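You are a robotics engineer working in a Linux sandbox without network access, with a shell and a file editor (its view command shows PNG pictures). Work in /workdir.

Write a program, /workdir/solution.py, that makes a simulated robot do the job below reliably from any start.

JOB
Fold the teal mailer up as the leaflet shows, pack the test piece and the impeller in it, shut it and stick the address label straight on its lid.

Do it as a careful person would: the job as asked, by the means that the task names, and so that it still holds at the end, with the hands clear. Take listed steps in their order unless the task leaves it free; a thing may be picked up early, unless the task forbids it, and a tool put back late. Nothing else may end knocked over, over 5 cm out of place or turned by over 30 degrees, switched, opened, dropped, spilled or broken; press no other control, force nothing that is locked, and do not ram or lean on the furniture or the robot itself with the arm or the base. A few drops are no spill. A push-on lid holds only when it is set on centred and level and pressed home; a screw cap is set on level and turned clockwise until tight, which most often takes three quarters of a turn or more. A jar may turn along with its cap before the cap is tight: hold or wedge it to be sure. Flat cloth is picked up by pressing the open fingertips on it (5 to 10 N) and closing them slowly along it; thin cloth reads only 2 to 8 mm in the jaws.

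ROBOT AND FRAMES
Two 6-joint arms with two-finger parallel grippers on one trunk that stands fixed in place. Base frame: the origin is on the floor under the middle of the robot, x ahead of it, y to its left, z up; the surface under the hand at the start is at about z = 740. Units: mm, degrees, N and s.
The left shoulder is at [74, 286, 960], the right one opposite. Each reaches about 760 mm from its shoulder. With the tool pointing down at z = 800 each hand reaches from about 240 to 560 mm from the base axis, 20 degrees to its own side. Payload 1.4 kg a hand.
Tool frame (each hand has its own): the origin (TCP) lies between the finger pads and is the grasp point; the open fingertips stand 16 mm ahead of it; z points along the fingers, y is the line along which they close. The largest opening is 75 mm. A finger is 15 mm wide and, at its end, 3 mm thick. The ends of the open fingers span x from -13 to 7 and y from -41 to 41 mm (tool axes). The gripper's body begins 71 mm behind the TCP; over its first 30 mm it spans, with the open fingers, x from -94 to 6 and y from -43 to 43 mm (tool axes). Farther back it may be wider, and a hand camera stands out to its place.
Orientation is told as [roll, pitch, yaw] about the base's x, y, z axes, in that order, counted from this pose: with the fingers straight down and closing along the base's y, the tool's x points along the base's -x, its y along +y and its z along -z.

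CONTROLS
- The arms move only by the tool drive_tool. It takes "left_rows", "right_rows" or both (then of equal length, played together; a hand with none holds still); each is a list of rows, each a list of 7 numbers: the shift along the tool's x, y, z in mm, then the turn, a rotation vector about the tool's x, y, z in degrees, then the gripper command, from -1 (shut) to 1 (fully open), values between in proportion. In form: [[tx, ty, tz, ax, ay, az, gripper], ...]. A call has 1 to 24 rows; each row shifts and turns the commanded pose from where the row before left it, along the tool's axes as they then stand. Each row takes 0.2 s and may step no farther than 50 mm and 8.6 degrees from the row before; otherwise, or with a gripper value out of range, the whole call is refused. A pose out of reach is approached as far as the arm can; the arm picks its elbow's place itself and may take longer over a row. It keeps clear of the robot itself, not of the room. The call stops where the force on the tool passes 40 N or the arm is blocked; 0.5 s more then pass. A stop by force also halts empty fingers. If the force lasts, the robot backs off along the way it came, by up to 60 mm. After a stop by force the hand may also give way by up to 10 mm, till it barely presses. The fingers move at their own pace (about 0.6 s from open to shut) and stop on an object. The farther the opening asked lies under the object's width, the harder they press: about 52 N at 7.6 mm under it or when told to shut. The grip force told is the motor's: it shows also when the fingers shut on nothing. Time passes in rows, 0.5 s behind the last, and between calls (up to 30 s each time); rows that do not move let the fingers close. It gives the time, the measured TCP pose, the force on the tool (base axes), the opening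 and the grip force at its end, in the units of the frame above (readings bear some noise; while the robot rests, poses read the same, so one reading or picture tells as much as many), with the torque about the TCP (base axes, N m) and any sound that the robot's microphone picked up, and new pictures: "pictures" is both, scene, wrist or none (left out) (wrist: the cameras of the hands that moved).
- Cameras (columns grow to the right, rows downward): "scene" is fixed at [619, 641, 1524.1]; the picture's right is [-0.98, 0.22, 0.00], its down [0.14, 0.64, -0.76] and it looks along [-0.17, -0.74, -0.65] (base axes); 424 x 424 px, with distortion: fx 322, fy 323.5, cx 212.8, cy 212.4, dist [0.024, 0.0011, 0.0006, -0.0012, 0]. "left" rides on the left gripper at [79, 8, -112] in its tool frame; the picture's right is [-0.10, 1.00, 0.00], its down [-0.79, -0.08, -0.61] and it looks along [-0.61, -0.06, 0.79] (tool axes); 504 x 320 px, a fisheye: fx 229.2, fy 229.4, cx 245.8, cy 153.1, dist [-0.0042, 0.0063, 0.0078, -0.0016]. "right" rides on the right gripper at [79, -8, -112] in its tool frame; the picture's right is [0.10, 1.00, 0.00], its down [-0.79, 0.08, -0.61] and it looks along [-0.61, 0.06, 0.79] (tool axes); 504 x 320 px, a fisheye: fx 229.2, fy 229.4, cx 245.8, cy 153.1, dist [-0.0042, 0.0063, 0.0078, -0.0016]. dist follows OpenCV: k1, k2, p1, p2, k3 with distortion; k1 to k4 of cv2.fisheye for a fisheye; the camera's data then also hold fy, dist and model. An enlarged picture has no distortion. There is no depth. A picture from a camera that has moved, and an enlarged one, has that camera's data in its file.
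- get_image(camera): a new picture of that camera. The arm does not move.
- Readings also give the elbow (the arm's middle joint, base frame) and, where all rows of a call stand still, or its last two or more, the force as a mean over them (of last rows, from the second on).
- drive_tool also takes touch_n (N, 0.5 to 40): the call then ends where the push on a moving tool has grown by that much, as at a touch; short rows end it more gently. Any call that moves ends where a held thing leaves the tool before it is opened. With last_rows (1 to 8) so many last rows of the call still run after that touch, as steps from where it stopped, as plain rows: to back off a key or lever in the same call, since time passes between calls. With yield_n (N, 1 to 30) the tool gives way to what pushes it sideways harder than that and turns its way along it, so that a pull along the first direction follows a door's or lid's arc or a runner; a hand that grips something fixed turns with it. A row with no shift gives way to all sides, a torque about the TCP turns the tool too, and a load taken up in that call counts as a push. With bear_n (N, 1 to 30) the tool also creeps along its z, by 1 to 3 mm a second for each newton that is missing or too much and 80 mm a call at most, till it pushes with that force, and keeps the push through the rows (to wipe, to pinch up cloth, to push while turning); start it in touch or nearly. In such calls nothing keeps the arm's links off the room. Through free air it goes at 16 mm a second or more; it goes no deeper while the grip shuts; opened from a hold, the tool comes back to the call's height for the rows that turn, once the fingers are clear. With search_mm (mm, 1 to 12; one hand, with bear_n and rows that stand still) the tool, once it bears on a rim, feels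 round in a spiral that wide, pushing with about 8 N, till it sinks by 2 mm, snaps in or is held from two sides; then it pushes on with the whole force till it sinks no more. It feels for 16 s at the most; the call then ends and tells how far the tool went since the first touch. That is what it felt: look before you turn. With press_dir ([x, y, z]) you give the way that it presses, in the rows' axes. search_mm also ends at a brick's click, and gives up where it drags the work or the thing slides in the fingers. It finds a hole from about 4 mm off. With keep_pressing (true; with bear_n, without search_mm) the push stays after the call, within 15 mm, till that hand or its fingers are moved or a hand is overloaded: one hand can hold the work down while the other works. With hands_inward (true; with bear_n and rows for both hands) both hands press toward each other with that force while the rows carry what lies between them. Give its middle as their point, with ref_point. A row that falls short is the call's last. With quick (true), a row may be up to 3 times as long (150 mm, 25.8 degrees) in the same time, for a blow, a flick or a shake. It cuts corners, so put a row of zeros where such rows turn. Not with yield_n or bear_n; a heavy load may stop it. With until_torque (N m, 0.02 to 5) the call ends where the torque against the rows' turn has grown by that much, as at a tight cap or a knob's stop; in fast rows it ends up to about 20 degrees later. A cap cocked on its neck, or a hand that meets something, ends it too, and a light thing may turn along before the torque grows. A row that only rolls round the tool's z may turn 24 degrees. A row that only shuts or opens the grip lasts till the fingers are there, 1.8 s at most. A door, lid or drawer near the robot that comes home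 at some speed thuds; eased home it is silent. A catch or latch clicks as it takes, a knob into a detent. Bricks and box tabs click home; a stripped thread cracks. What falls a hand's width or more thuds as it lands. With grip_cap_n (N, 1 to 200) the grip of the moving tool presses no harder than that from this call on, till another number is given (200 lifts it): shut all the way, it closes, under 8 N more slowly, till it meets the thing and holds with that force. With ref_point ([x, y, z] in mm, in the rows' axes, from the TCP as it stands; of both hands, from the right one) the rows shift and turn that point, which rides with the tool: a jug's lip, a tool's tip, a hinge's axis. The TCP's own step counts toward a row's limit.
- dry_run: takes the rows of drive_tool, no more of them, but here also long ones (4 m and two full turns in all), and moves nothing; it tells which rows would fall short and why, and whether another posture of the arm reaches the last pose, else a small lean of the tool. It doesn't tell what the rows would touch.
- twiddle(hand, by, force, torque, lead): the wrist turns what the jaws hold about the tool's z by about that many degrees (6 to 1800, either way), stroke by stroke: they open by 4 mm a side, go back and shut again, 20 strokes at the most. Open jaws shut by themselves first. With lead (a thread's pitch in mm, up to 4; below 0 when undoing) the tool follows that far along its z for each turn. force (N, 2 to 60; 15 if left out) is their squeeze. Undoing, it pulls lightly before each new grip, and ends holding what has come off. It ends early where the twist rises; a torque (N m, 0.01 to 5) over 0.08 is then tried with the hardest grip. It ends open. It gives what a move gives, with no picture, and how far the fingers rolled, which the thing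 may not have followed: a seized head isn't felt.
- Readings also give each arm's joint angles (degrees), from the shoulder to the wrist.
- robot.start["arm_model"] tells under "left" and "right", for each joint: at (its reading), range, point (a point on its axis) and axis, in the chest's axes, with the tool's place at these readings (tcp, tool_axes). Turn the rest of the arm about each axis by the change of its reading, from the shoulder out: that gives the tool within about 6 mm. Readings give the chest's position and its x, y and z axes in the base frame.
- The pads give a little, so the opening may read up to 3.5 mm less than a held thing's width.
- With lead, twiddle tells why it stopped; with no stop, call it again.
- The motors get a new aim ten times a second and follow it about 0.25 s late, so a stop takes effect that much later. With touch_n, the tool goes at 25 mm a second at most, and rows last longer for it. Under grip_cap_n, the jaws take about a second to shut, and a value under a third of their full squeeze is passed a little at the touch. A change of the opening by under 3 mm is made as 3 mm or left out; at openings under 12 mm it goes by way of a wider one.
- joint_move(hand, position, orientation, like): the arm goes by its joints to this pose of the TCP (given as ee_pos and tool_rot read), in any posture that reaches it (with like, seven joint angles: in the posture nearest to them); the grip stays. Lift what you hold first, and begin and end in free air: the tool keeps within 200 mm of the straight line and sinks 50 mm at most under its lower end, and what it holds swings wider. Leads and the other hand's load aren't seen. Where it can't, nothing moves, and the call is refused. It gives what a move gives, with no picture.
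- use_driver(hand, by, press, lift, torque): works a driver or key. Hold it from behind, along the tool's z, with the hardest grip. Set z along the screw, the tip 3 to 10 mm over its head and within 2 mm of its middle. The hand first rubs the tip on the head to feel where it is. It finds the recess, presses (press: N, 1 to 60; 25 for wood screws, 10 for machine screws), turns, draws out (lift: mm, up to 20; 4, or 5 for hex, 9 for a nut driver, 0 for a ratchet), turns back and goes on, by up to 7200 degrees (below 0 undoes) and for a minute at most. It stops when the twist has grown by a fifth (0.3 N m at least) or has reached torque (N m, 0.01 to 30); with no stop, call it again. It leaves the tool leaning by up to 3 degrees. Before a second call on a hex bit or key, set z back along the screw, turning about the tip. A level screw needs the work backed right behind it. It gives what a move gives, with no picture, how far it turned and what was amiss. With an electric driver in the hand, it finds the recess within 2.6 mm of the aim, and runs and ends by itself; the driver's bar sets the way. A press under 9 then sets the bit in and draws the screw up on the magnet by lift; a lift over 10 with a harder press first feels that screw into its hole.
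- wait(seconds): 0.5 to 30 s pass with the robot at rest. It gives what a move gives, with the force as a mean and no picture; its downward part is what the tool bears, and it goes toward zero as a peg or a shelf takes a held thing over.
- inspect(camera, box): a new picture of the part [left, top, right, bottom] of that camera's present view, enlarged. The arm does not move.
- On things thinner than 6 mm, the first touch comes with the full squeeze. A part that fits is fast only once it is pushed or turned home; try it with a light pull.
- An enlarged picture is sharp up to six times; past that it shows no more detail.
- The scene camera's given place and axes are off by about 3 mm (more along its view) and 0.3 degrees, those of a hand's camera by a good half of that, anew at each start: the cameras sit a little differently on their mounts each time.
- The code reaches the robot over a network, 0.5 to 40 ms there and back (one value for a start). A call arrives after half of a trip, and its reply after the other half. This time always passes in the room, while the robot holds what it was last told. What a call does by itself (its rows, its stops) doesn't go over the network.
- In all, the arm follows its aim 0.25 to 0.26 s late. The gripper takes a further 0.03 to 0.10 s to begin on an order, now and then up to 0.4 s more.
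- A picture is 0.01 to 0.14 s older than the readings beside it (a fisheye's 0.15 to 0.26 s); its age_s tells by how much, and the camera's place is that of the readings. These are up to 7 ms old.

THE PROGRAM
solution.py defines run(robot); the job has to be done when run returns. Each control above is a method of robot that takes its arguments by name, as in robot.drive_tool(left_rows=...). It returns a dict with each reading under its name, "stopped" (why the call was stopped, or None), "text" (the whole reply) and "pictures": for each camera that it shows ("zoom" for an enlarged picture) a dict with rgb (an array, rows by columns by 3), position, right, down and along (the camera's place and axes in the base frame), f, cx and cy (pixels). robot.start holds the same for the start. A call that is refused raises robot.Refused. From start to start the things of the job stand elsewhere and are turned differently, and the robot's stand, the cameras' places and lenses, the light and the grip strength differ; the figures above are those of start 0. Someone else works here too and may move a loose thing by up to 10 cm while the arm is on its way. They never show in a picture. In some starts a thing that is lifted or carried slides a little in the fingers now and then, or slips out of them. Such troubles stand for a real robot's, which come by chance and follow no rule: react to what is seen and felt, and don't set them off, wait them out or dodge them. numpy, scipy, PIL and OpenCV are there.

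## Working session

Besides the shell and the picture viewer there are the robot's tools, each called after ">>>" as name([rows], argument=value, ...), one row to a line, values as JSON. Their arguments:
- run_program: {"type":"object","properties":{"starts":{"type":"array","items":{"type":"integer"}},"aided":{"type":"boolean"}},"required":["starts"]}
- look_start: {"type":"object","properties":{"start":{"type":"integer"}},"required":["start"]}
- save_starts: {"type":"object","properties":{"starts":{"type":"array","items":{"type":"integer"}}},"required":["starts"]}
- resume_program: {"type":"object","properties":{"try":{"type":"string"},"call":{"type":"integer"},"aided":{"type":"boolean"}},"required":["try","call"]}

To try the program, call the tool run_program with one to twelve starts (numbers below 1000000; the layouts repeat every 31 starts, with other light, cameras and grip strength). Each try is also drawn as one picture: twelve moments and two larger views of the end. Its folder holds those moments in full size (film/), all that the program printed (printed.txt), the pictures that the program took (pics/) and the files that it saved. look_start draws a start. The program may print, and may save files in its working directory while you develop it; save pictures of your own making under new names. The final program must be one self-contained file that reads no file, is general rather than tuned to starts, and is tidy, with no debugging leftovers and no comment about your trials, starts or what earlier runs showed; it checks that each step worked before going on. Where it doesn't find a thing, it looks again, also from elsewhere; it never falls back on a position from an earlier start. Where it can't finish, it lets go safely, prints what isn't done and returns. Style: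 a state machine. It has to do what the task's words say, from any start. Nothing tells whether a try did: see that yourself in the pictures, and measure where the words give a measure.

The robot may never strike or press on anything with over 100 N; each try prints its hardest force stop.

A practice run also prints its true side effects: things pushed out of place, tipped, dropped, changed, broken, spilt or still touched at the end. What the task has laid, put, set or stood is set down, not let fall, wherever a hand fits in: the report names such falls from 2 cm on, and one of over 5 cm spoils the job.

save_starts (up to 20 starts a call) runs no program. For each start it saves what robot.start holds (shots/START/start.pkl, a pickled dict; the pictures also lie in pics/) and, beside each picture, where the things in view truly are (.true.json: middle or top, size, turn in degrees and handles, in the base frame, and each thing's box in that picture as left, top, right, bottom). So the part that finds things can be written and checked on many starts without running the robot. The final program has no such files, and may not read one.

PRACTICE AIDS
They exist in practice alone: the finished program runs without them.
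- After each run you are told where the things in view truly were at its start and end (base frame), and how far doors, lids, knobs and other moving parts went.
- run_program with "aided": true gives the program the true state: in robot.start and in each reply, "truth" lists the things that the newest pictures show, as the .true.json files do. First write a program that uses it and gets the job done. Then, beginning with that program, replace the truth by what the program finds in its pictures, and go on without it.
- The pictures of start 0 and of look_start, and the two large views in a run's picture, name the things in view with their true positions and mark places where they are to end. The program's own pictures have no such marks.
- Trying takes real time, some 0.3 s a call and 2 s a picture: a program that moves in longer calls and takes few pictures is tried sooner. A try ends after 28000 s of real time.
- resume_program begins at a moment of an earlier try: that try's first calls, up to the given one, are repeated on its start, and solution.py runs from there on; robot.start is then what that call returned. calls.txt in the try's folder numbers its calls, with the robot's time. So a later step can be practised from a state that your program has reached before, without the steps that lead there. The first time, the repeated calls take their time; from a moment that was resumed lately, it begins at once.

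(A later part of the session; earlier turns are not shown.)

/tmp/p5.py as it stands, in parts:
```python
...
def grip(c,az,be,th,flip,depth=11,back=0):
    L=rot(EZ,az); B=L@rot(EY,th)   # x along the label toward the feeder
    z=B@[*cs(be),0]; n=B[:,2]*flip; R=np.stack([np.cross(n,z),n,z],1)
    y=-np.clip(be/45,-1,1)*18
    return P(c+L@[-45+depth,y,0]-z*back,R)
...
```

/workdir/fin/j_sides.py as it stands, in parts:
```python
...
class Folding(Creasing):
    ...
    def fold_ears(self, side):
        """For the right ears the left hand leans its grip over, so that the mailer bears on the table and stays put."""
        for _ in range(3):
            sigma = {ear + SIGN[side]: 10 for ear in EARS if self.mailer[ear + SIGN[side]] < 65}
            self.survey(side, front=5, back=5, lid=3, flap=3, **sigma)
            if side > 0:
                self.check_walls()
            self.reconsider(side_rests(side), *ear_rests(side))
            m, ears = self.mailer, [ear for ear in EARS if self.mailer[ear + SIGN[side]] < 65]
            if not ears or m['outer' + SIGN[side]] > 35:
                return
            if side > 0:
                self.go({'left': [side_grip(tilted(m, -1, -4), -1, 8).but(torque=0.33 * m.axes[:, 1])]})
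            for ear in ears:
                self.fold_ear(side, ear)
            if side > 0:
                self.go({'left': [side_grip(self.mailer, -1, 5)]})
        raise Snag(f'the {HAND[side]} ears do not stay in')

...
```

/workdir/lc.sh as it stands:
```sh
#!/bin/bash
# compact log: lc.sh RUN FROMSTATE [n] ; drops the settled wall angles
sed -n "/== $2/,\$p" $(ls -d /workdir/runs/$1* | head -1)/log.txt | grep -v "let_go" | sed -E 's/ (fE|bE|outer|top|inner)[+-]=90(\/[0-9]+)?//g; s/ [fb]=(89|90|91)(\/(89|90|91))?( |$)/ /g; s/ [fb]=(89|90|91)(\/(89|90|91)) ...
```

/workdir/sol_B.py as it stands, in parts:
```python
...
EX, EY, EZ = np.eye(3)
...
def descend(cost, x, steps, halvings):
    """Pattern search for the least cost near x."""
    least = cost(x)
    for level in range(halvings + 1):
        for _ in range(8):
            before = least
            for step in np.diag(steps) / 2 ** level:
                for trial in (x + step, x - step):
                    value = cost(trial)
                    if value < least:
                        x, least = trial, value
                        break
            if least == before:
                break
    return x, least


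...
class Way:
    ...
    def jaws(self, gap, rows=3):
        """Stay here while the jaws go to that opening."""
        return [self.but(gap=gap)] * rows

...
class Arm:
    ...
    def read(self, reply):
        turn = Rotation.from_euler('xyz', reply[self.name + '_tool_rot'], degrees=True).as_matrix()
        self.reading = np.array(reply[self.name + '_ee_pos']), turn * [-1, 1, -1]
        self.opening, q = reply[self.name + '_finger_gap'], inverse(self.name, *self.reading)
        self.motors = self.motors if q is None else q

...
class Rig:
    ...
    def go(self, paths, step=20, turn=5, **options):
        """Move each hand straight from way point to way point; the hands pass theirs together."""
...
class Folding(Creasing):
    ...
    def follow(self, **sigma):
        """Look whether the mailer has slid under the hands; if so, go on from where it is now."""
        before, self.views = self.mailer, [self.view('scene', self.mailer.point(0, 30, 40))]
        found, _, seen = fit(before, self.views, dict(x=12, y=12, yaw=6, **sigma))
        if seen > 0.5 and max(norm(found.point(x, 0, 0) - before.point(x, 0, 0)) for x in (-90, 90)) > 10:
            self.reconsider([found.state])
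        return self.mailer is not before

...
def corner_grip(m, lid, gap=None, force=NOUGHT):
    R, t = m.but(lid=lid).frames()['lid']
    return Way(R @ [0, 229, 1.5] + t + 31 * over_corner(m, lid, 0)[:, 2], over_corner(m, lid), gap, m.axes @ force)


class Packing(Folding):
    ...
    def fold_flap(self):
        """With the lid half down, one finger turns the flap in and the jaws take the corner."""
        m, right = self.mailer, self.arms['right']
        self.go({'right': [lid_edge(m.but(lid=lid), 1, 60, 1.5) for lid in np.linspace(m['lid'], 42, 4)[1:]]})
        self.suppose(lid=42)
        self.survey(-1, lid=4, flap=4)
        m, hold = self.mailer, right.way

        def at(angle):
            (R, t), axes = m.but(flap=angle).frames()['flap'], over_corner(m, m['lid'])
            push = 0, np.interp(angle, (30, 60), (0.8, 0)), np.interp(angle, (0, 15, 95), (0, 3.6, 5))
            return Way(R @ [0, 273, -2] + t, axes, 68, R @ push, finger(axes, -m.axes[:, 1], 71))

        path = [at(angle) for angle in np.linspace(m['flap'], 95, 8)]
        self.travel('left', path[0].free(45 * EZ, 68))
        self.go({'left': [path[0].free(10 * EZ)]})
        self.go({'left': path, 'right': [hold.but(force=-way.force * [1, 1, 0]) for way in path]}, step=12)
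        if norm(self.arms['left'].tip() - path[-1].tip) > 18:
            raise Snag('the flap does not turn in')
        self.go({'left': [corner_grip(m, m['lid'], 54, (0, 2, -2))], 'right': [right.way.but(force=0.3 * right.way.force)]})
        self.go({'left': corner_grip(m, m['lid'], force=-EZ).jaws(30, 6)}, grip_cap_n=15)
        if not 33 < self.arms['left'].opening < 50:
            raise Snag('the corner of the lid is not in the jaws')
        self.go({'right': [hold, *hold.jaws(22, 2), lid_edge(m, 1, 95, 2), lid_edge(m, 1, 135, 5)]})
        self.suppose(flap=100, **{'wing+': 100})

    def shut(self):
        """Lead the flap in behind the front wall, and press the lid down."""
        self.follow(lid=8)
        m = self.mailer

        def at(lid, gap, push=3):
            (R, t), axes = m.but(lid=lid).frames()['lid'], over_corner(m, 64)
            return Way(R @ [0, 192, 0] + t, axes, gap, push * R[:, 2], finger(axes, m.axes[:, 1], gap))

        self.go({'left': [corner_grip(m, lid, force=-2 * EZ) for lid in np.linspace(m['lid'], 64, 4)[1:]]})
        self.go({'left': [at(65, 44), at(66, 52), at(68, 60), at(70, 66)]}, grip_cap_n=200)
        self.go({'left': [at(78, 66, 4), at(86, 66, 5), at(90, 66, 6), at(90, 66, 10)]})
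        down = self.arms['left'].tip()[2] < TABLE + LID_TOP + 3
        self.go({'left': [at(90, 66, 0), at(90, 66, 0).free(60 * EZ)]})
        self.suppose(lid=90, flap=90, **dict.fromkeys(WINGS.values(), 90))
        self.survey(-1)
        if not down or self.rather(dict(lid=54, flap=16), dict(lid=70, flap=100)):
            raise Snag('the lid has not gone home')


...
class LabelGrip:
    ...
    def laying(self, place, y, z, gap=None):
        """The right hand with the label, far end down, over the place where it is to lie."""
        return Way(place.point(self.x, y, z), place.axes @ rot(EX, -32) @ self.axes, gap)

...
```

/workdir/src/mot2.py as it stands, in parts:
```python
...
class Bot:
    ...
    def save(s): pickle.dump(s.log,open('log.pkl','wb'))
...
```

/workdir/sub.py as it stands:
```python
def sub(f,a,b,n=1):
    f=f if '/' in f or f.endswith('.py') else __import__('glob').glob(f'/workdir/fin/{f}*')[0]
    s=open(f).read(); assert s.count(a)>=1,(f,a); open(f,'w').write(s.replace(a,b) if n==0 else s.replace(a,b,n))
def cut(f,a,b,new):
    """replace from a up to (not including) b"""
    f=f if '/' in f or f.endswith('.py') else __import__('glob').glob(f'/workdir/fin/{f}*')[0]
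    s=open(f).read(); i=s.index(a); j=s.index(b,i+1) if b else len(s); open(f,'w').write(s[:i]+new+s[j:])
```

View /workdir/pics/m.png

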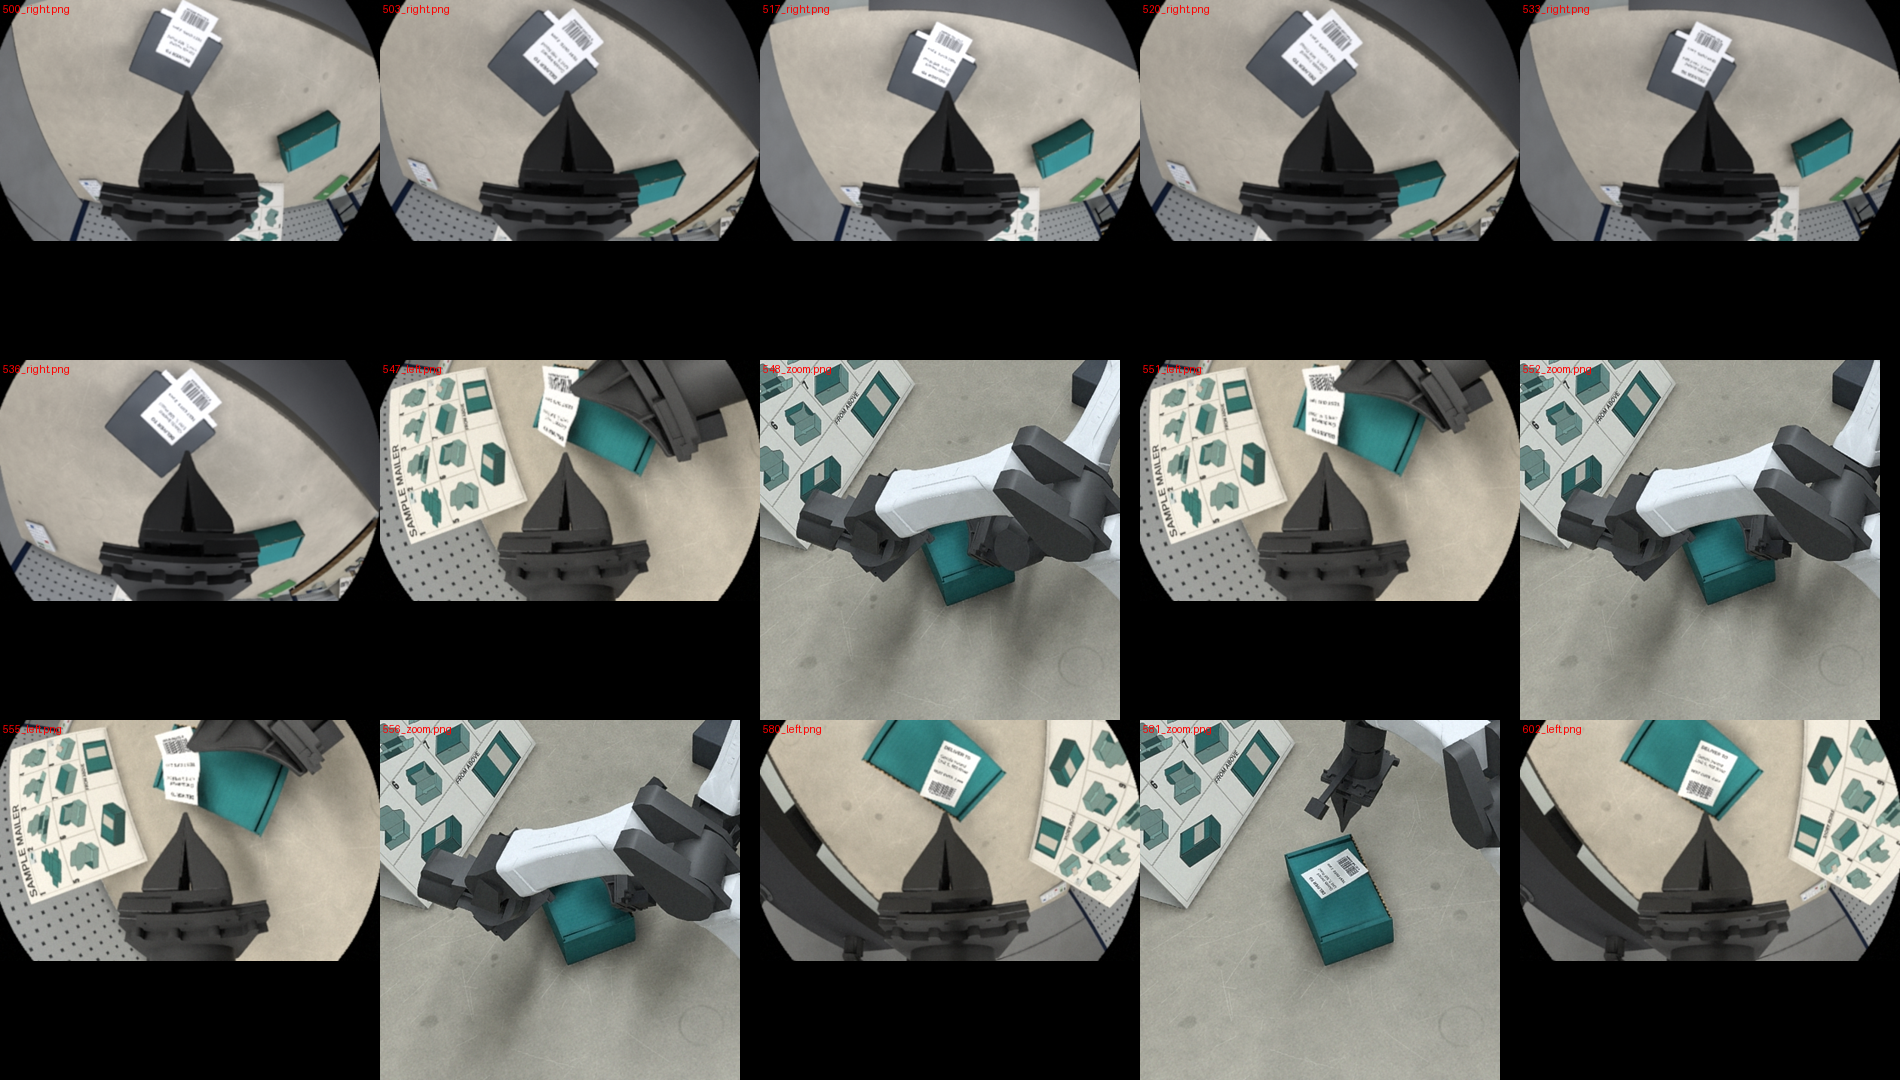

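```bash
cd /workdir; cat > t_e.py <<'E'
exec(open('sub.py').read())
sub('l_',"""        for _ in range(3):
            self.go({'right': [self.grip.laying(aim, -13, 62)]})""","""        for _ in range(8):
            self.go({'right': [self.grip.laying(aim, -13, 62)]})""")
E
python3 t_e.py; python3 mk.py stop=peel '105_start113:fold_wings_1>fold_wings'
```

```text
resume 105_start113 call 398
2422 lines
```

>>> resume_program(try="105_start113", call=398, aided=true)

```text
start 113: the program ran to its end; ended at 1322 s after 252 calls; force stops 0; side effects: none; picture: runs/110_start113/film.png
truly, at the start (base frame, mm): teal mailer middle [399.0, -139.0, 741.0], turned -120.0 degrees; test piece middle [562.0, 185.0, 749.0], turned 81.0 degrees; teal mailer inside top [402.0, -141.0, 743.0], turned -120.0 degrees; impeller middle [322.0, 197.0, 749.0], turned -26.0 degrees; address label middle [450.0, -441.0, 815.0], turned -89.0 degrees; teal mailer right outer wall middle [336.0, -247.0, 741.0], turned to -0.0 degrees (shut 90.0, open 0.0); teal mailer right front ear middle [266.0, -195.0, 741.0], turned to -0.0 degrees (shut 90.0, open 0.0); teal mailer right wall top middle [319.0, -278.0, 741.0], turned to 0.0 degrees (shut 90.0, open 0.0); teal mailer front wall middle [323.0, -95.0, 741.0], turned to 0.0 degrees (shut 90.0, open 0.0); teal mailer right back ear middle [416.0, -282.0, 741.0], turned to 0.0 degrees (shut 90.0, open 0.0); teal mailer right inner wall middle [302.0, -307.0, 741.0], turned to 0.0 degrees (shut 90.0, open 0.0); teal mailer left front ear middle [381.0, 4.0, 741.0], turned to -0.0 degrees (shut 90.0, open 0.0); teal mailer back wall middle [475.0, -183.0, 741.0], turned to -0.0 degrees (shut 90.0, open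 0.0); teal mailer right lid wing middle [498.0, -318.0, 741.0], turned to 0.0 degrees (shut 90.0, open 0.0); teal mailer left outer wall middle [461.0, -31.0, 741.0], turned to -0.0 degrees (shut 90.0, open 0.0); teal mailer lid middle [550.0, -226.0, 741.0], turned to -0.0 degrees (shut 90.0, open 0.0)
truly, at the end (base frame, mm): teal mailer middle [404.0, 81.0, 741.0], turned -89.0 degrees; impeller middle [392.0, 114.0, 752.0], turned 65.0 degrees; address label middle [450.0, -441.0, 815.0], turned -89.0 degrees; label feeder middle [488.0, -441.0, 777.0], turned -89.0 degrees; teal mailer right wall top middle [405.0, -10.0, 805.0], turned to 80.8 degrees (shut 90.0, open 0.0); teal mailer right lid wing middle [403.0, 4.0, 820.0], turned to 103.3 degrees (shut 90.0, open 0.0); teal mailer right outer wall middle [405.0, -13.0, 773.0], turned to 89.7 degrees (shut 90.0, open 0.0)
truly, parts that move: teal mailer right outer wall turns from 90 (shut) to 0 (open) degrees: -0 at the start, -0 to 90.4 on the way, 89.7 at the end; teal mailer right front ear turns from 90 (shut) to 0 (open) degrees: -0 at the start, -0 to 170.1 on the way, 90 at the end; teal mailer right wall top turns from 90 (shut) to 0 (open) degrees: 0 at the start, 0 to 83.7 on the way, 80.8 at the end; teal mailer front wall turns from 90 (shut) to 0 (open) degrees: 0 at the start, 0 to 95 on the way, 90.5 at the end; teal mailer right back ear turns from 90 (shut) to 0 (open) degrees: 0 at the start, -52.9 to 172 on the way, 90 at the end; teal mailer right inner wall turns from 90 (shut) to 0 (open) degrees: 0 at the start, 0 to 110.7 on the way, 98.5 at the end; teal mailer left front ear turns from 90 (shut) to 0 (open) degrees: -0 at the start, -0 to 172 on the way, 90.1 at the end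; teal mailer back wall turns from 90 (shut) to 0 (open) degrees: -0 at the start, -0 to 155.2 on the way, 90.8 at the end
Trying to shut the lid: the lid has not gone home
Trying to turn the wings in: the right wing is not in the jaws
Trying to turn the wings in: the right wing is not in the jaws
Trying to shut the lid: the lid has not gone home
Trying to turn the wings in: the right wing is not in the jaws
Trying to turn the wings in: the right wing is not in the jaws
Trying to turn the wings in: the right wing is not in the jaws
Trying to turn the wings in: the right wing is not in the jaws
Not done: turn the wings in, turn the flap in, shut the lid, turn the mailer, peel the label off, bring the label over the lid, lay the label on the lid, press the label on straight
```

```bash
cd /workdir; ./lc.sh 110 fold_wings 75 | cut -c1-170 | grep -v "^fit.*lid=90\|reconsider" | head -64; uptime; nproc
```

```text
== fold_wings
fit [0, 1] seen 0.87 box 433,142,-55 err -3.5,0.6,-0.1 lid=47/45 flap=-1/-7 wing+=91/103 wing-=98/102
slide:1928 r tip [159.5 -148.5 112. ] err [0.4 -1.5 -0. ] push [-0.1 0.2 -0.2] gap 0.0
slide:1928 l tip [-48. -4.4 112.9] err [1.2 -2.7 0.9] push [-1.2 0.2 2. ] gap 0.0
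fit [2, 3] seen 0.83 box 397,53,-86 err -4.1,0.9,-0.4 lid=47/47 flap=-1/-6 wing+=91/103 wing-=98/102
fold_wing:1977 r tip [77.2 -12.3 72.3] err [2. -0.5 -2. ] push [-1. 0.2 -0.6] gap 58.0
fold_wing:1977 l tip [-214.2 -85.6 253.3] err [-0.2 -0.8 -1. ] push [-0.2 0.6 0.7] gap 0.0
fold_wing:1978 r tip [61.1 17.3 101.6] err [1.1 1. -1.3] push [-0.5 -0. -0.7] gap 4.7
fold_wing:1978 l tip [-214. -84.7 253.7] err [0. 0.2 -0.5] push [0.1 0.6 0.2] gap 0.0
end cpu 4 box 399,55,-87 tilt 1 err -6.1,-1.1,0.6 lid=47/46 flap=-1/-6 wing+=175/172 wing-=98/102
== fold_flap
fold_flap:2005 r tip [60.2 20.4 105. ] err [0.2 0.8 -1.2] push [0.6 -0.7 0.2] gap 4.7
fit [4, 5] seen 0.87 box 399,55,-87 tilt 1 err -3.3,0.7,-1.0 lid=41/41 flap=-1/-6 wing+=175/172 wing-=98/102
fold_flap:2017 l tip [0.2 -40.1 191.2] err [0.2 -2.6 -3.8] push [-0.5 0.1 2.3] gap 68.0
fold_flap:2018 l tip [-5.3 -47.2 115.8] err [-5.3 -1.1 -4.3] push [0.6 3.5 -2.7] gap 68.0
fold_flap:2018 r tip [60.2 19.6 105.6] err [-1. 1.3 -0.5] push [1. -4. 1.] gap 4.7
fold_flap:2021 l tip [-4.9 -13.2 117. ] err [-4.9 -5.1 -0.9] push [0.7 2.7 -2.9] gap 54.4
fold_flap:2021 r tip [61.2 21. 105.6] err [-0. 2.6 -0.6] push [0.6 -1.6 1. ] gap 4.7
fold_flap:2022 l tip [-4.2 -9.9 117.4] err [-4.2 -1.7 -0.5] push [0.6 0.2 -1.2] gap 42.8
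STOP stopped in row 7 (left hand): the held thing left the tool; the commanded pose is now the 
regain play
fold_flap:2025 r tip [135.5 15.7 104.5] err [0.5 -2. -0.3] push [-0.7 0.6 -0.7] gap 21.6
end cpu 2 box 422,56,-85 err -26.3,-0.3,-3.0 lid=41/57 flap=100/76 wing+=100/103 wing-=98/102
== shut
fit [6] seen 0.85 box 422,56,-85 err -3.9,0.6,0.1 lid=56/57 flap=100/76 wing+=100/103 wing-=98/102
shut:2037 l tip [-5.9 -33.2 79. ] err [-5.9 -9.3 -8.8] push [0.5 1.5 -1.9] gap 29.2
shut:2038 l tip [-6.7 -16.3 80.9] err [-6.7 -6.9 -11.1] push [0.3 -1.1 -1.1] gap 65.9
shut:2039 l tip [-7.9 -18.5 70.8] err [-7.9 -3.7 3.5] push [1.8 5.2 -17.8] gap 66.2
shut:2041 l tip [-2.6 -14.5 128.2] err [-2.6 0.3 0.9] push [0.4 0.6 -1.7] gap 65.9
end cpu 2 box 438,57,-86 err -3.2,1.3,-0.2 lid=54/50 flap=16/62 wing+=90/103 wing-=90/102
PRINT Trying to shut the lid: the lid has not gone home
== rethink
fit [9, 10, 11] seen 0.73 box 438,57,-86 err -3.0,1.4,-0.0 lid=54/50 flap=16/62 wing+=90/103 wing-=90/102
fit [9, 10, 11] seen 0.73 box 438,57,-86 err -3.0,1.4,-0.0 lid=54/50 flap=16/62 wing+=90/103 wing-=90/102
fit [9, 10, 11] seen 0.72 box 438,57,-86 err -3.0,1.5,-0.0 lid=54/50 flap=16/62 wing+=90/103 wing-=90/102
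fit [9, 10, 11] seen 0.91 box 438,57,-86 err -2.4,1.1,0.1 lid=54/50 flap=55/62 wing+=90/103 wing-=90/102
fit [9, 10, 11] seen 0.91 box 438,57,-86 err -2.4,1.1,0.1 lid=54/50 flap=55/62 wing+=90/103 wing-=90/102
fit [9, 10, 11] seen 0.94 box 438,57,-86 err -3.2,1.3,-0.1 lid=52/50 flap=60/62 wing+=92/103 wing-=91/102
end cpu 8 box 438,57,-86 err -3.2,1.3,-0.1 lid=52/50 flap=60/62 wing+=92/103 wing-=91/102
== fold_wings
fit [12, 13] seen 0.96 box 438,57,-86 err -3.2,1.1,-0.0 lid=52/50 flap=61/62 wing+=94/103 wing-=91/102
slide:1928 r tip [123.8 -43.7 112.7] err [-3.5 0. 0.7] push [0.9 -0.4 1.6] gap 0.0
slide:1928 l tip [-126.4 -26.7 111.1] err [-0.4 -0.6 -0.9] push [-0.3 -0.4 0.8] gap 0.0
fit [14, 15] seen 0.95 box 404,55,-90 err -3.3,0.1,-0.6 lid=52/50 flap=61/62 wing+=94/103 wing-=91/102
fold_wing:1977 r tip [75.4 -10.7 66.6] err [0.3 1.7 -1.3] push [0.6 -0.6 0.5] gap 58.3
fold_wing:1977 l tip [-182.3 -131.2 257.6] err [0.5 -0.7 -2.2] push [-0.1 0. 0.8] gap 0.0
fold_wing:1978 r tip [58.2 11.8 99.2] err [-1.8 -1.1 0.2] push [1.1 -0.3 0.2] gap 0.0
fold_wing:1978 l tip [-182.4 -131.2 257.3] err [0.3 -0.6 -2.4] push [0. 0.1 1.2] gap 0.0
end cpu 4 box 407,81,-89 err -6.3,-25.9,-1.6 lid=52/50 flap=61/62 wing+=94/103 wing-=91/102
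PRINT Trying to turn the wings in: the right wing is not in the jaws
== rethink
fit [16, 17, 18] seen 0.94 box 407,81,-89 err -3.3,0.4,-0.5 lid=52/49 flap=61/62 wing+=94/103 wing-=91/102
fit [16, 17, 18] seen 0.94 box 407,81,-89 err -3.3,0.4,-0.5 lid=52/49 flap=61/62 wing+=94/103 wing-=91/102
fit [16, 17, 18] seen 0.93 box 407,81,-89 err -3.3,0.4,-0.5 lid=52/49 flap=61/62 wing+=94/103 wing-=91/102
fit [16, 17, 18] seen 0.94 box 407,81,-89 err -3.3,0.4,-0.5 lid=52/49 flap=61/62 wing+=94/103 wing-=91/102
fit [16, 17, 18] seen 0.94 box 407,81,-89 err -3.3,0.4,-0.5 lid=52/49 flap=61/62 wing+=94/103 wing-=91/102
fit [16, 17, 18] seen 0.95 box 407,81,-89 err -3.8,0.6,-0.5 lid=51/49 flap=60/62 wing+=96/103 wing-=93/102
end cpu 7 box 407,81,-89 err -3.8,0.6,-0.5 lid=51/49 flap=60/62 wing+=96/103 wing-=93/102
== fold_wings
fit [19, 20] seen 0.95 box 407,81,-89 err -3.6,0.6,-0.7 lid=51/49 flap=60/62 wing+=97/103 wing-=93/102
fold_wing:1977 r tip [78.1 -10.7 68.8] err [2.9 1.6 -0.6] push [-2.1 0.8 -0.5] gap 58.3
fold_wing:1977 l tip [-183.8 -128.6 260.2] err [0.2 -0.1 0.4] push [-0.2 0.1 -0.3] gap 0.0
fold_wing:1978 r tip [57.3 13.5 102.3] err [-2.7 -0.1 2.4] push [1.5 -0.5 0.1] gap 3.2
fold_wing:1978 l tip [-184. -128.7 260.1] err [0. -0.2 0.3] push [-0.2 0.1 -0.2] gap 0.0
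 06:55:50 up 22:39,  0 users,  load average: 0.41, 0.21, 0.13
2
```

```bash
cd /workdir; cat > t_e.py <<'E'
exec(open('sub.py').read())
sub('k_',"""        self.go({'left': corner_grip(m, m['lid'], force=-EZ).jaws(30, 6)}, grip_cap_n=15)
""","""        pinch = 38 if self.tried['lid'] else 30     # the wider pinch does not squeeze a slippery corner out
        self.go({'left': corner_grip(m, m['lid'], force=-EZ).jaws(pinch, 6)}, grip_cap_n=15)
""")
sub('k_',"""        self.follow(lid=8)
""","""        self.tried['lid'] += 1
        self.follow(lid=8)
""")
E
python3 t_e.py; grep -n "tried" fin/*.py | cut -c1-150; python3 mk.py final; cp solution.py sol_C.py; diff sol_B.py sol_C.py
```

```text
fin/h_job.py:18:        self.tried = collections.Counter()
fin/h_job.py:216:        for pitch, roll in sorted(styles, key=lambda style: self.tried[name, style] // 2):
fin/h_job.py:221:                self.tried[name, (pitch, roll)] += 1
fin/k_lid.py:155:        pinch = 38 if self.tried['lid'] else 30     # the wider pinch does not squeeze a slippery corner out
fin/k_lid.py:164:        self.tried['lid'] += 1
fin/l_label.py:67:        self.tried['feeder'] += 1
fin/l_label.py:78:        if merit < 8 and self.things['label']['x'] < 270 and not self.tried['feeder']:
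fin/y_run.py:3:# After a snag both hands let go and the state is tried again, or its fallback once the mailer has been looked over.
fin/y_run.py:8:PATIENCE = 1500     # seconds, after which nothing is tried again
2274 lines
1590c1590
<         for turns in ((0, 30, 60, 90, -30), (0,), (0,)):
---
>         for turns in ((0, 20, -20) if self.locked else (0, 30, 60, 90, -30), (0,), (0,)):
1990a1991,1992
>         if m['lid'] > 35 and min(m[wing] for wing in WINGS.values()) > 82:
>             return self.fold_wing(1)
2020c2022,2023
<         self.go({'left': corner_grip(m, m['lid'], force=-EZ).jaws(30, 6)}, grip_cap_n=15)
---
>         pinch = 38 if self.tried['lid'] else 30     # the wider pinch does not squeeze a slippery corner out
>         self.go({'left': corner_grip(m, m['lid'], force=-EZ).jaws(pinch, 6)}, grip_cap_n=15)
2027a2031
>         self.tried['lid'] += 1
2042a2047
>             self.suppose(lid=54, flap=16)
2140c2145
<         for _ in range(3):
---
>         for _ in range(8):
```

>>> run_program(starts=[249,259,271], aided=false)

```text
start 249: the program ran to its end; ended at 996 s after 502 calls; force stops 0; side effects: none; picture: runs/111_start249/film.png
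truly, at the start (base frame, mm): teal mailer middle [382.0, -144.0, 741.0], turned -118.0 degrees; test piece middle [242.0, 75.0, 749.0], turned 118.0 degrees; teal mailer inside top [385.0, -146.0, 743.0], turned -118.0 degrees; impeller middle [325.0, 183.0, 749.0], turned 154.0 degrees; address label middle [338.0, -453.0, 815.0], turned -80.0 degrees; teal mailer right back ear middle [405.0, -286.0, 741.0], turned to 0.0 degrees (shut 90.0, open 0.0); teal mailer right outer wall middle [323.0, -255.0, 741.0], turned to -0.0 degrees (shut 90.0, open 0.0); teal mailer right wall top middle [307.0, -286.0, 741.0], turned to 0.0 degrees (shut 90.0, open 0.0); teal mailer right inner wall middle [291.0, -316.0, 741.0], turned to 0.0 degrees (shut 90.0, open 0.0); teal mailer left front ear middle [359.0, -2.0, 741.0], turned to -0.0 degrees (shut 90.0, open 0.0); label feeder middle [375.0, -447.0, 777.0], turned -80.0 degrees; teal mailer right lid wing middle [487.0, -319.0, 741.0], turned to 0.0 degrees (shut 90.0, open 0.0); teal mailer right front ear middle [251.0, -205.0, 741.0], turned to -0.0 degrees (shut 90.0, open 0.0); teal mailer front wall middle [304.0, -103.0, 741.0], turned to 0.0 degrees (shut 90.0, open 0.0); teal mailer back wall middle [460.0, -185.0, 741.0], turned to -0.0 degrees (shut 90.0, open 0.0); teal mailer left outer wall middle [440.0, -34.0, 741.0], turned to -0.0 degrees (shut 90.0, open 0.0)
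truly, at the end (base frame, mm): address label middle [473.0, 37.0, 804.0], turned -59.0 degrees; label feeder middle [375.0, -447.0, 777.0], turned -80.0 degrees; teal mailer left wall top middle [415.0, 135.0, 805.0], turned to 81.3 degrees (shut 90.0, open 0.0); teal mailer left outer wall middle [413.0, 138.0, 773.0], turned to 89.6 degrees (shut 90.0, open 0.0); teal mailer left inner wall middle [417.0, 132.0, 775.0], turned to 98.0 degrees (shut 90.0, open 0.0); teal mailer lid middle [463.0, 58.0, 802.0], turned to 91.5 degrees (shut 90.0, open 0.0); teal mailer back wall middle [510.0, 88.0, 773.0], turned to 90.9 degrees (shut 90.0, open 0.0); teal mailer tuck flap middle [416.0, 30.0, 772.0], turned to 88.1 degrees (shut 90.0, open 0.0); teal mailer front wall middle [414.0, 28.0, 773.0], turned to 89.4 degrees (shut 90.0, open 0.0)
truly, parts that move: teal mailer right back ear turns from 90 (shut) to 0 (open) degrees: 0 at the start, -33 to 172 on the way, 89.9 at the end; teal mailer right outer wall turns from 90 (shut) to 0 (open) degrees: -0 at the start, -0 to 90.4 on the way, 89.6 at the end; teal mailer right wall top turns from 90 (shut) to 0 (open) degrees: 0 at the start, 0 to 83.2 on the way, 81.6 at the end; teal mailer right inner wall turns from 90 (shut) to 0 (open) degrees: 0 at the start, 0 to 108.8 on the way, 97.6 at the end; teal mailer left front ear turns from 90 (shut) to 0 (open) degrees: -0 at the start, -0 to 172 on the way, 90 at the end; teal mailer right lid wing turns from 90 (shut) to 0 (open) degrees: 0 at the start, 0 to 172 on the way, 103.2 at the end; teal mailer right front ear turns from 90 (shut) to 0 (open) degrees: -0 at the start, -0 to 170.4 on the way, 89.9 at the end; teal mailer front wall turns from 90 (shut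) to 0 (open) degrees: 0 at the start, 0 to 95.2 on the way, 89.4 at the end
Trying to shut the lid: the lid has not gone home
Trying to turn the wings in: the right wing is not in the jaws

start 259: the program ran to its end; ended at 1077 s after 549 calls; force stops 1, the hardest at 40 N; side effects: none; picture: runs/111_start259/film.png
truly, at the start (base frame, mm): teal mailer middle [487.0, 111.0, 741.0], turned -74.0 degrees; test piece middle [302.0, 181.0, 749.0], turned 76.0 degrees; teal mailer inside top [491.0, 112.0, 743.0], turned -74.0 degrees; impeller middle [450.0, 425.0, 749.0], turned 102.0 degrees; address label middle [437.0, -255.0, 815.0], turned -125.0 degrees; teal mailer left front ear middle [373.0, 199.0, 741.0], turned to -0.0 degrees (shut 90.0, open 0.0); teal mailer left wall top middle [444.0, 265.0, 741.0], turned to 0.0 degrees (shut 90.0, open 0.0); teal mailer left outer wall middle [454.0, 232.0, 741.0], turned to -0.0 degrees (shut 90.0, open 0.0); teal mailer left inner wall middle [435.0, 298.0, 741.0], turned to 0.0 degrees (shut 90.0, open 0.0); teal mailer front wall middle [403.0, 88.0, 741.0], turned to 0.0 degrees (shut 90.0, open 0.0); teal mailer right front ear middle [435.0, -23.0, 741.0], turned to -0.0 degrees (shut 90.0, open 0.0); teal mailer left back ear middle [540.0, 245.0, 741.0], turned to 0.0 degrees (shut 90.0, open 0.0); teal mailer right outer wall middle [521.0, -9.0, 741.0], turned to -0.0 degrees (shut 90.0, open 0.0); teal mailer back wall middle [572.0, 135.0, 741.0], turned to -0.0 degrees (shut 90.0, open 0.0); teal mailer right wall top middle [530.0, -43.0, 741.0], turned to 0.0 degrees (shut 90.0, open 0.0); teal mailer right inner wall middle [539.0, -76.0, 741.0], turned to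 0.0 degrees (shut 90.0, open 0.0)
truly, at the end (base frame, mm): address label middle [480.0, 57.0, 804.0], turned -58.0 degrees; label feeder middle [468.0, -277.0, 777.0], turned -125.0 degrees
truly, parts that move: teal mailer left front ear turns from 90 (shut) to 0 (open) degrees: -0 at the start, -0 to 172 on the way, 89.8 at the end; teal mailer left wall top turns from 90 (shut) to 0 (open) degrees: 0 at the start, 0 to 86.3 on the way, 81.7 at the end; teal mailer left outer wall turns from 90 (shut) to 0 (open) degrees: -0 at the start, -0 to 90.4 on the way, 89.6 at the end; teal mailer left inner wall turns from 90 (shut) to 0 (open) degrees: 0 at the start, 0 to 109.7 on the way, 97.6 at the end; teal mailer front wall turns from 90 (shut) to 0 (open) degrees: 0 at the start, 0 to 94.8 on the way, 89.4 at the end; teal mailer right front ear turns from 90 (shut) to 0 (open) degrees: -0 at the start, -0 to 168.9 on the way, 89.7 at the end; teal mailer left back ear turns from 90 (shut) to 0 (open) degrees: 0 at the start, -45.6 to 172 on the way, 89.9 at the end; teal mailer right outer wall turns from 90 (shut) to 0 (open) degrees: -0 at the start, -0.1 to 90.3 on the way, 89.6 at the end
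Trying to move the parts out of the way: the test piece is not in the jaws
Trying to move the parts out of the way: the impeller is not in the jaws
Trying to lay the flat mailer out: stopped in row 20 (right hand): the force on the tool passed its limit at 40 N

start 271: the program ran to its end; ended at 864 s after 430 calls; force stops 0; side effects: none; picture: runs/111_start271/film.png
truly, at the start (base frame, mm): teal mailer middle [425.0, -64.0, 741.0], turned -169.0 degrees; test piece middle [559.0, 199.0, 749.0], turned -43.0 degrees; teal mailer inside top [426.0, -68.0, 743.0], turned -169.0 degrees; impeller middle [382.0, 186.0, 749.0], turned 21.0 degrees; address label middle [389.0, -424.0, 815.0], turned -84.0 degrees; teal mailer right back ear middle [329.0, -172.0, 741.0], turned to 0.0 degrees (shut 90.0, open 0.0); teal mailer right lid wing middle [356.0, -256.0, 741.0], turned to 0.0 degrees (shut 90.0, open 0.0); teal mailer back wall middle [442.0, -151.0, 741.0], turned to -0.0 degrees (shut 90.0, open 0.0); teal mailer right outer wall middle [302.0, -89.0, 741.0], turned to -0.0 degrees (shut 90.0, open 0.0); teal mailer right wall top middle [268.0, -96.0, 741.0], turned to 0.0 degrees (shut 90.0, open 0.0); teal mailer lid middle [460.0, -235.0, 741.0], turned to -0.0 degrees (shut 90.0, open 0.0); teal mailer right front ear middle [295.0, -2.0, 741.0], turned to -0.0 degrees (shut 90.0, open 0.0); teal mailer front wall middle [407.0, 22.0, 741.0], turned to 0.0 degrees (shut 90.0, open 0.0); teal mailer right inner wall middle [235.0, -103.0, 741.0], turned to 0.0 degrees (shut 90.0, open 0.0); teal mailer tuck flap middle [476.0, -316.0, 741.0], turned to -0.0 degrees (shut 90.0, open 0.0); teal mailer left back ear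 middle [555.0, -126.0, 741.0], turned to 0.0 degrees (shut 90.0, open 0.0)
truly, at the end (base frame, mm): address label middle [479.0, 43.0, 804.0], turned -56.0 degrees; label feeder middle [427.0, -420.0, 777.0], turned -84.0 degrees; teal mailer left wall top middle [415.0, 135.0, 805.0], turned to 80.9 degrees (shut 90.0, open 0.0); teal mailer left outer wall middle [413.0, 137.0, 773.0], turned to 89.7 degrees (shut 90.0, open 0.0); teal mailer left inner wall middle [417.0, 132.0, 775.0], turned to 98.3 degrees (shut 90.0, open 0.0); teal mailer left lid wing middle [424.0, 124.0, 780.0], turned to 102.8 degrees (shut 90.0, open 0.0); teal mailer lid middle [466.0, 60.0, 802.0], turned to 91.5 degrees (shut 90.0, open 0.0); teal mailer back wall middle [512.0, 91.0, 773.0], turned to 90.9 degrees (shut 90.0, open 0.0); teal mailer front wall middle [419.0, 28.0, 773.0], turned to 89.4 degrees (shut 90.0, open 0.0)
truly, parts that move: teal mailer right back ear turns from 90 (shut) to 0 (open) degrees: 0 at the start, -58 to 172 on the way, 90 at the end; teal mailer right lid wing turns from 90 (shut) to 0 (open) degrees: 0 at the start, 0 to 172 on the way, 103.2 at the end; teal mailer back wall turns from 90 (shut) to 0 (open) degrees: -0 at the start, -0.1 to 156.8 on the way, 90.9 at the end; teal mailer right outer wall turns from 90 (shut) to 0 (open) degrees: -0 at the start, -0 to 90.5 on the way, 89.6 at the end; teal mailer right wall top turns from 90 (shut) to 0 (open) degrees: 0 at the start, 0 to 83.2 on the way, 81.4 at the end; teal mailer lid turns from 90 (shut) to 0 (open) degrees: -0 at the start, -7.3 to 91.5 on the way, 91.5 at the end; teal mailer right front ear turns from 90 (shut) to 0 (open) degrees: -0 at the start, -0 to 167.7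 on the way, 89.9 at the end; teal mailer front wall turns from 90 (shut) to 0 (open) degrees: 0 at the start, 0 to 94.8 on the way, 89.4 at the end
```

```bash
cd /workdir; cmp solution.py sol_C.py && echo same; python3 -c "
from PIL import Image
import glob
W=Image.new('RGB',(1800,900))
for i,s in enumerate((249,259,271)):
    z=sorted(glob.glob('runs/111_start%d/pics/*.png'%s),key=lambda f:int(f.split('/')[-1].split('_')[0]))
    l=[f for f in z if 'left' in f][-1]; s_=[f for f in z if 'zoom' in f][-1]
    W.paste(Image.open(l).convert('RGB').resize((600,381)),(i*600,0)); W.paste(Image.open(s_).convert('RGB').resize((510,510)),(i*600,385))
W.save('pics/m.png')
"
```

```text
same
```

View /workdir/pics/m.png

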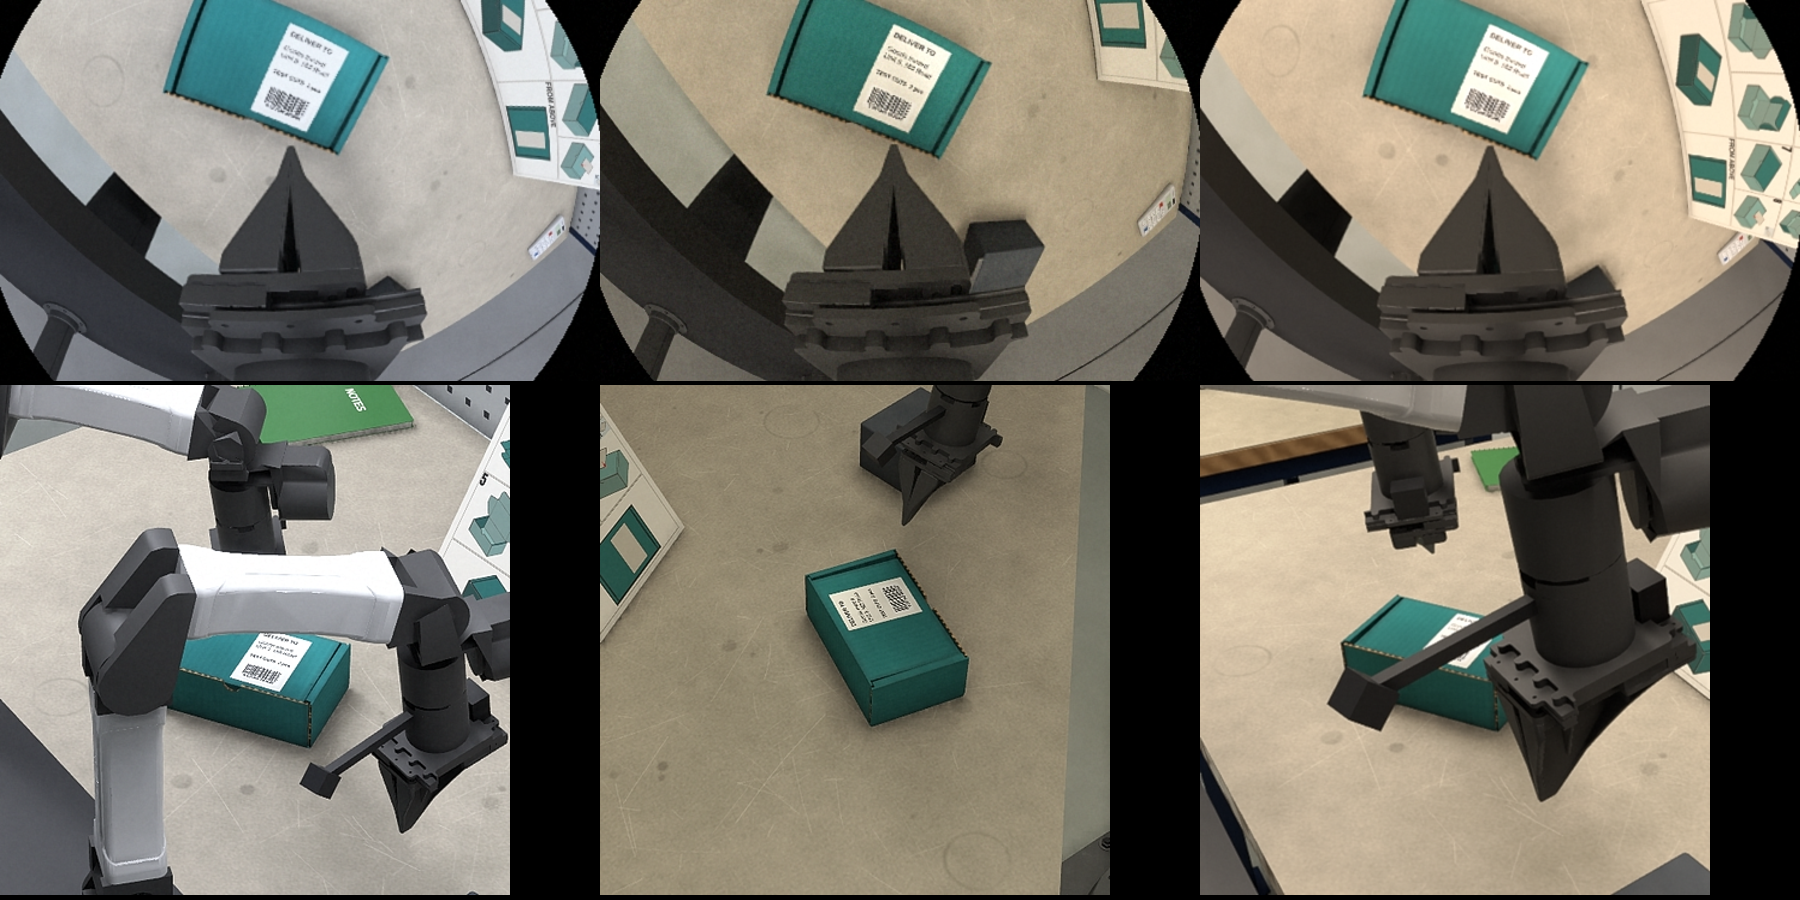

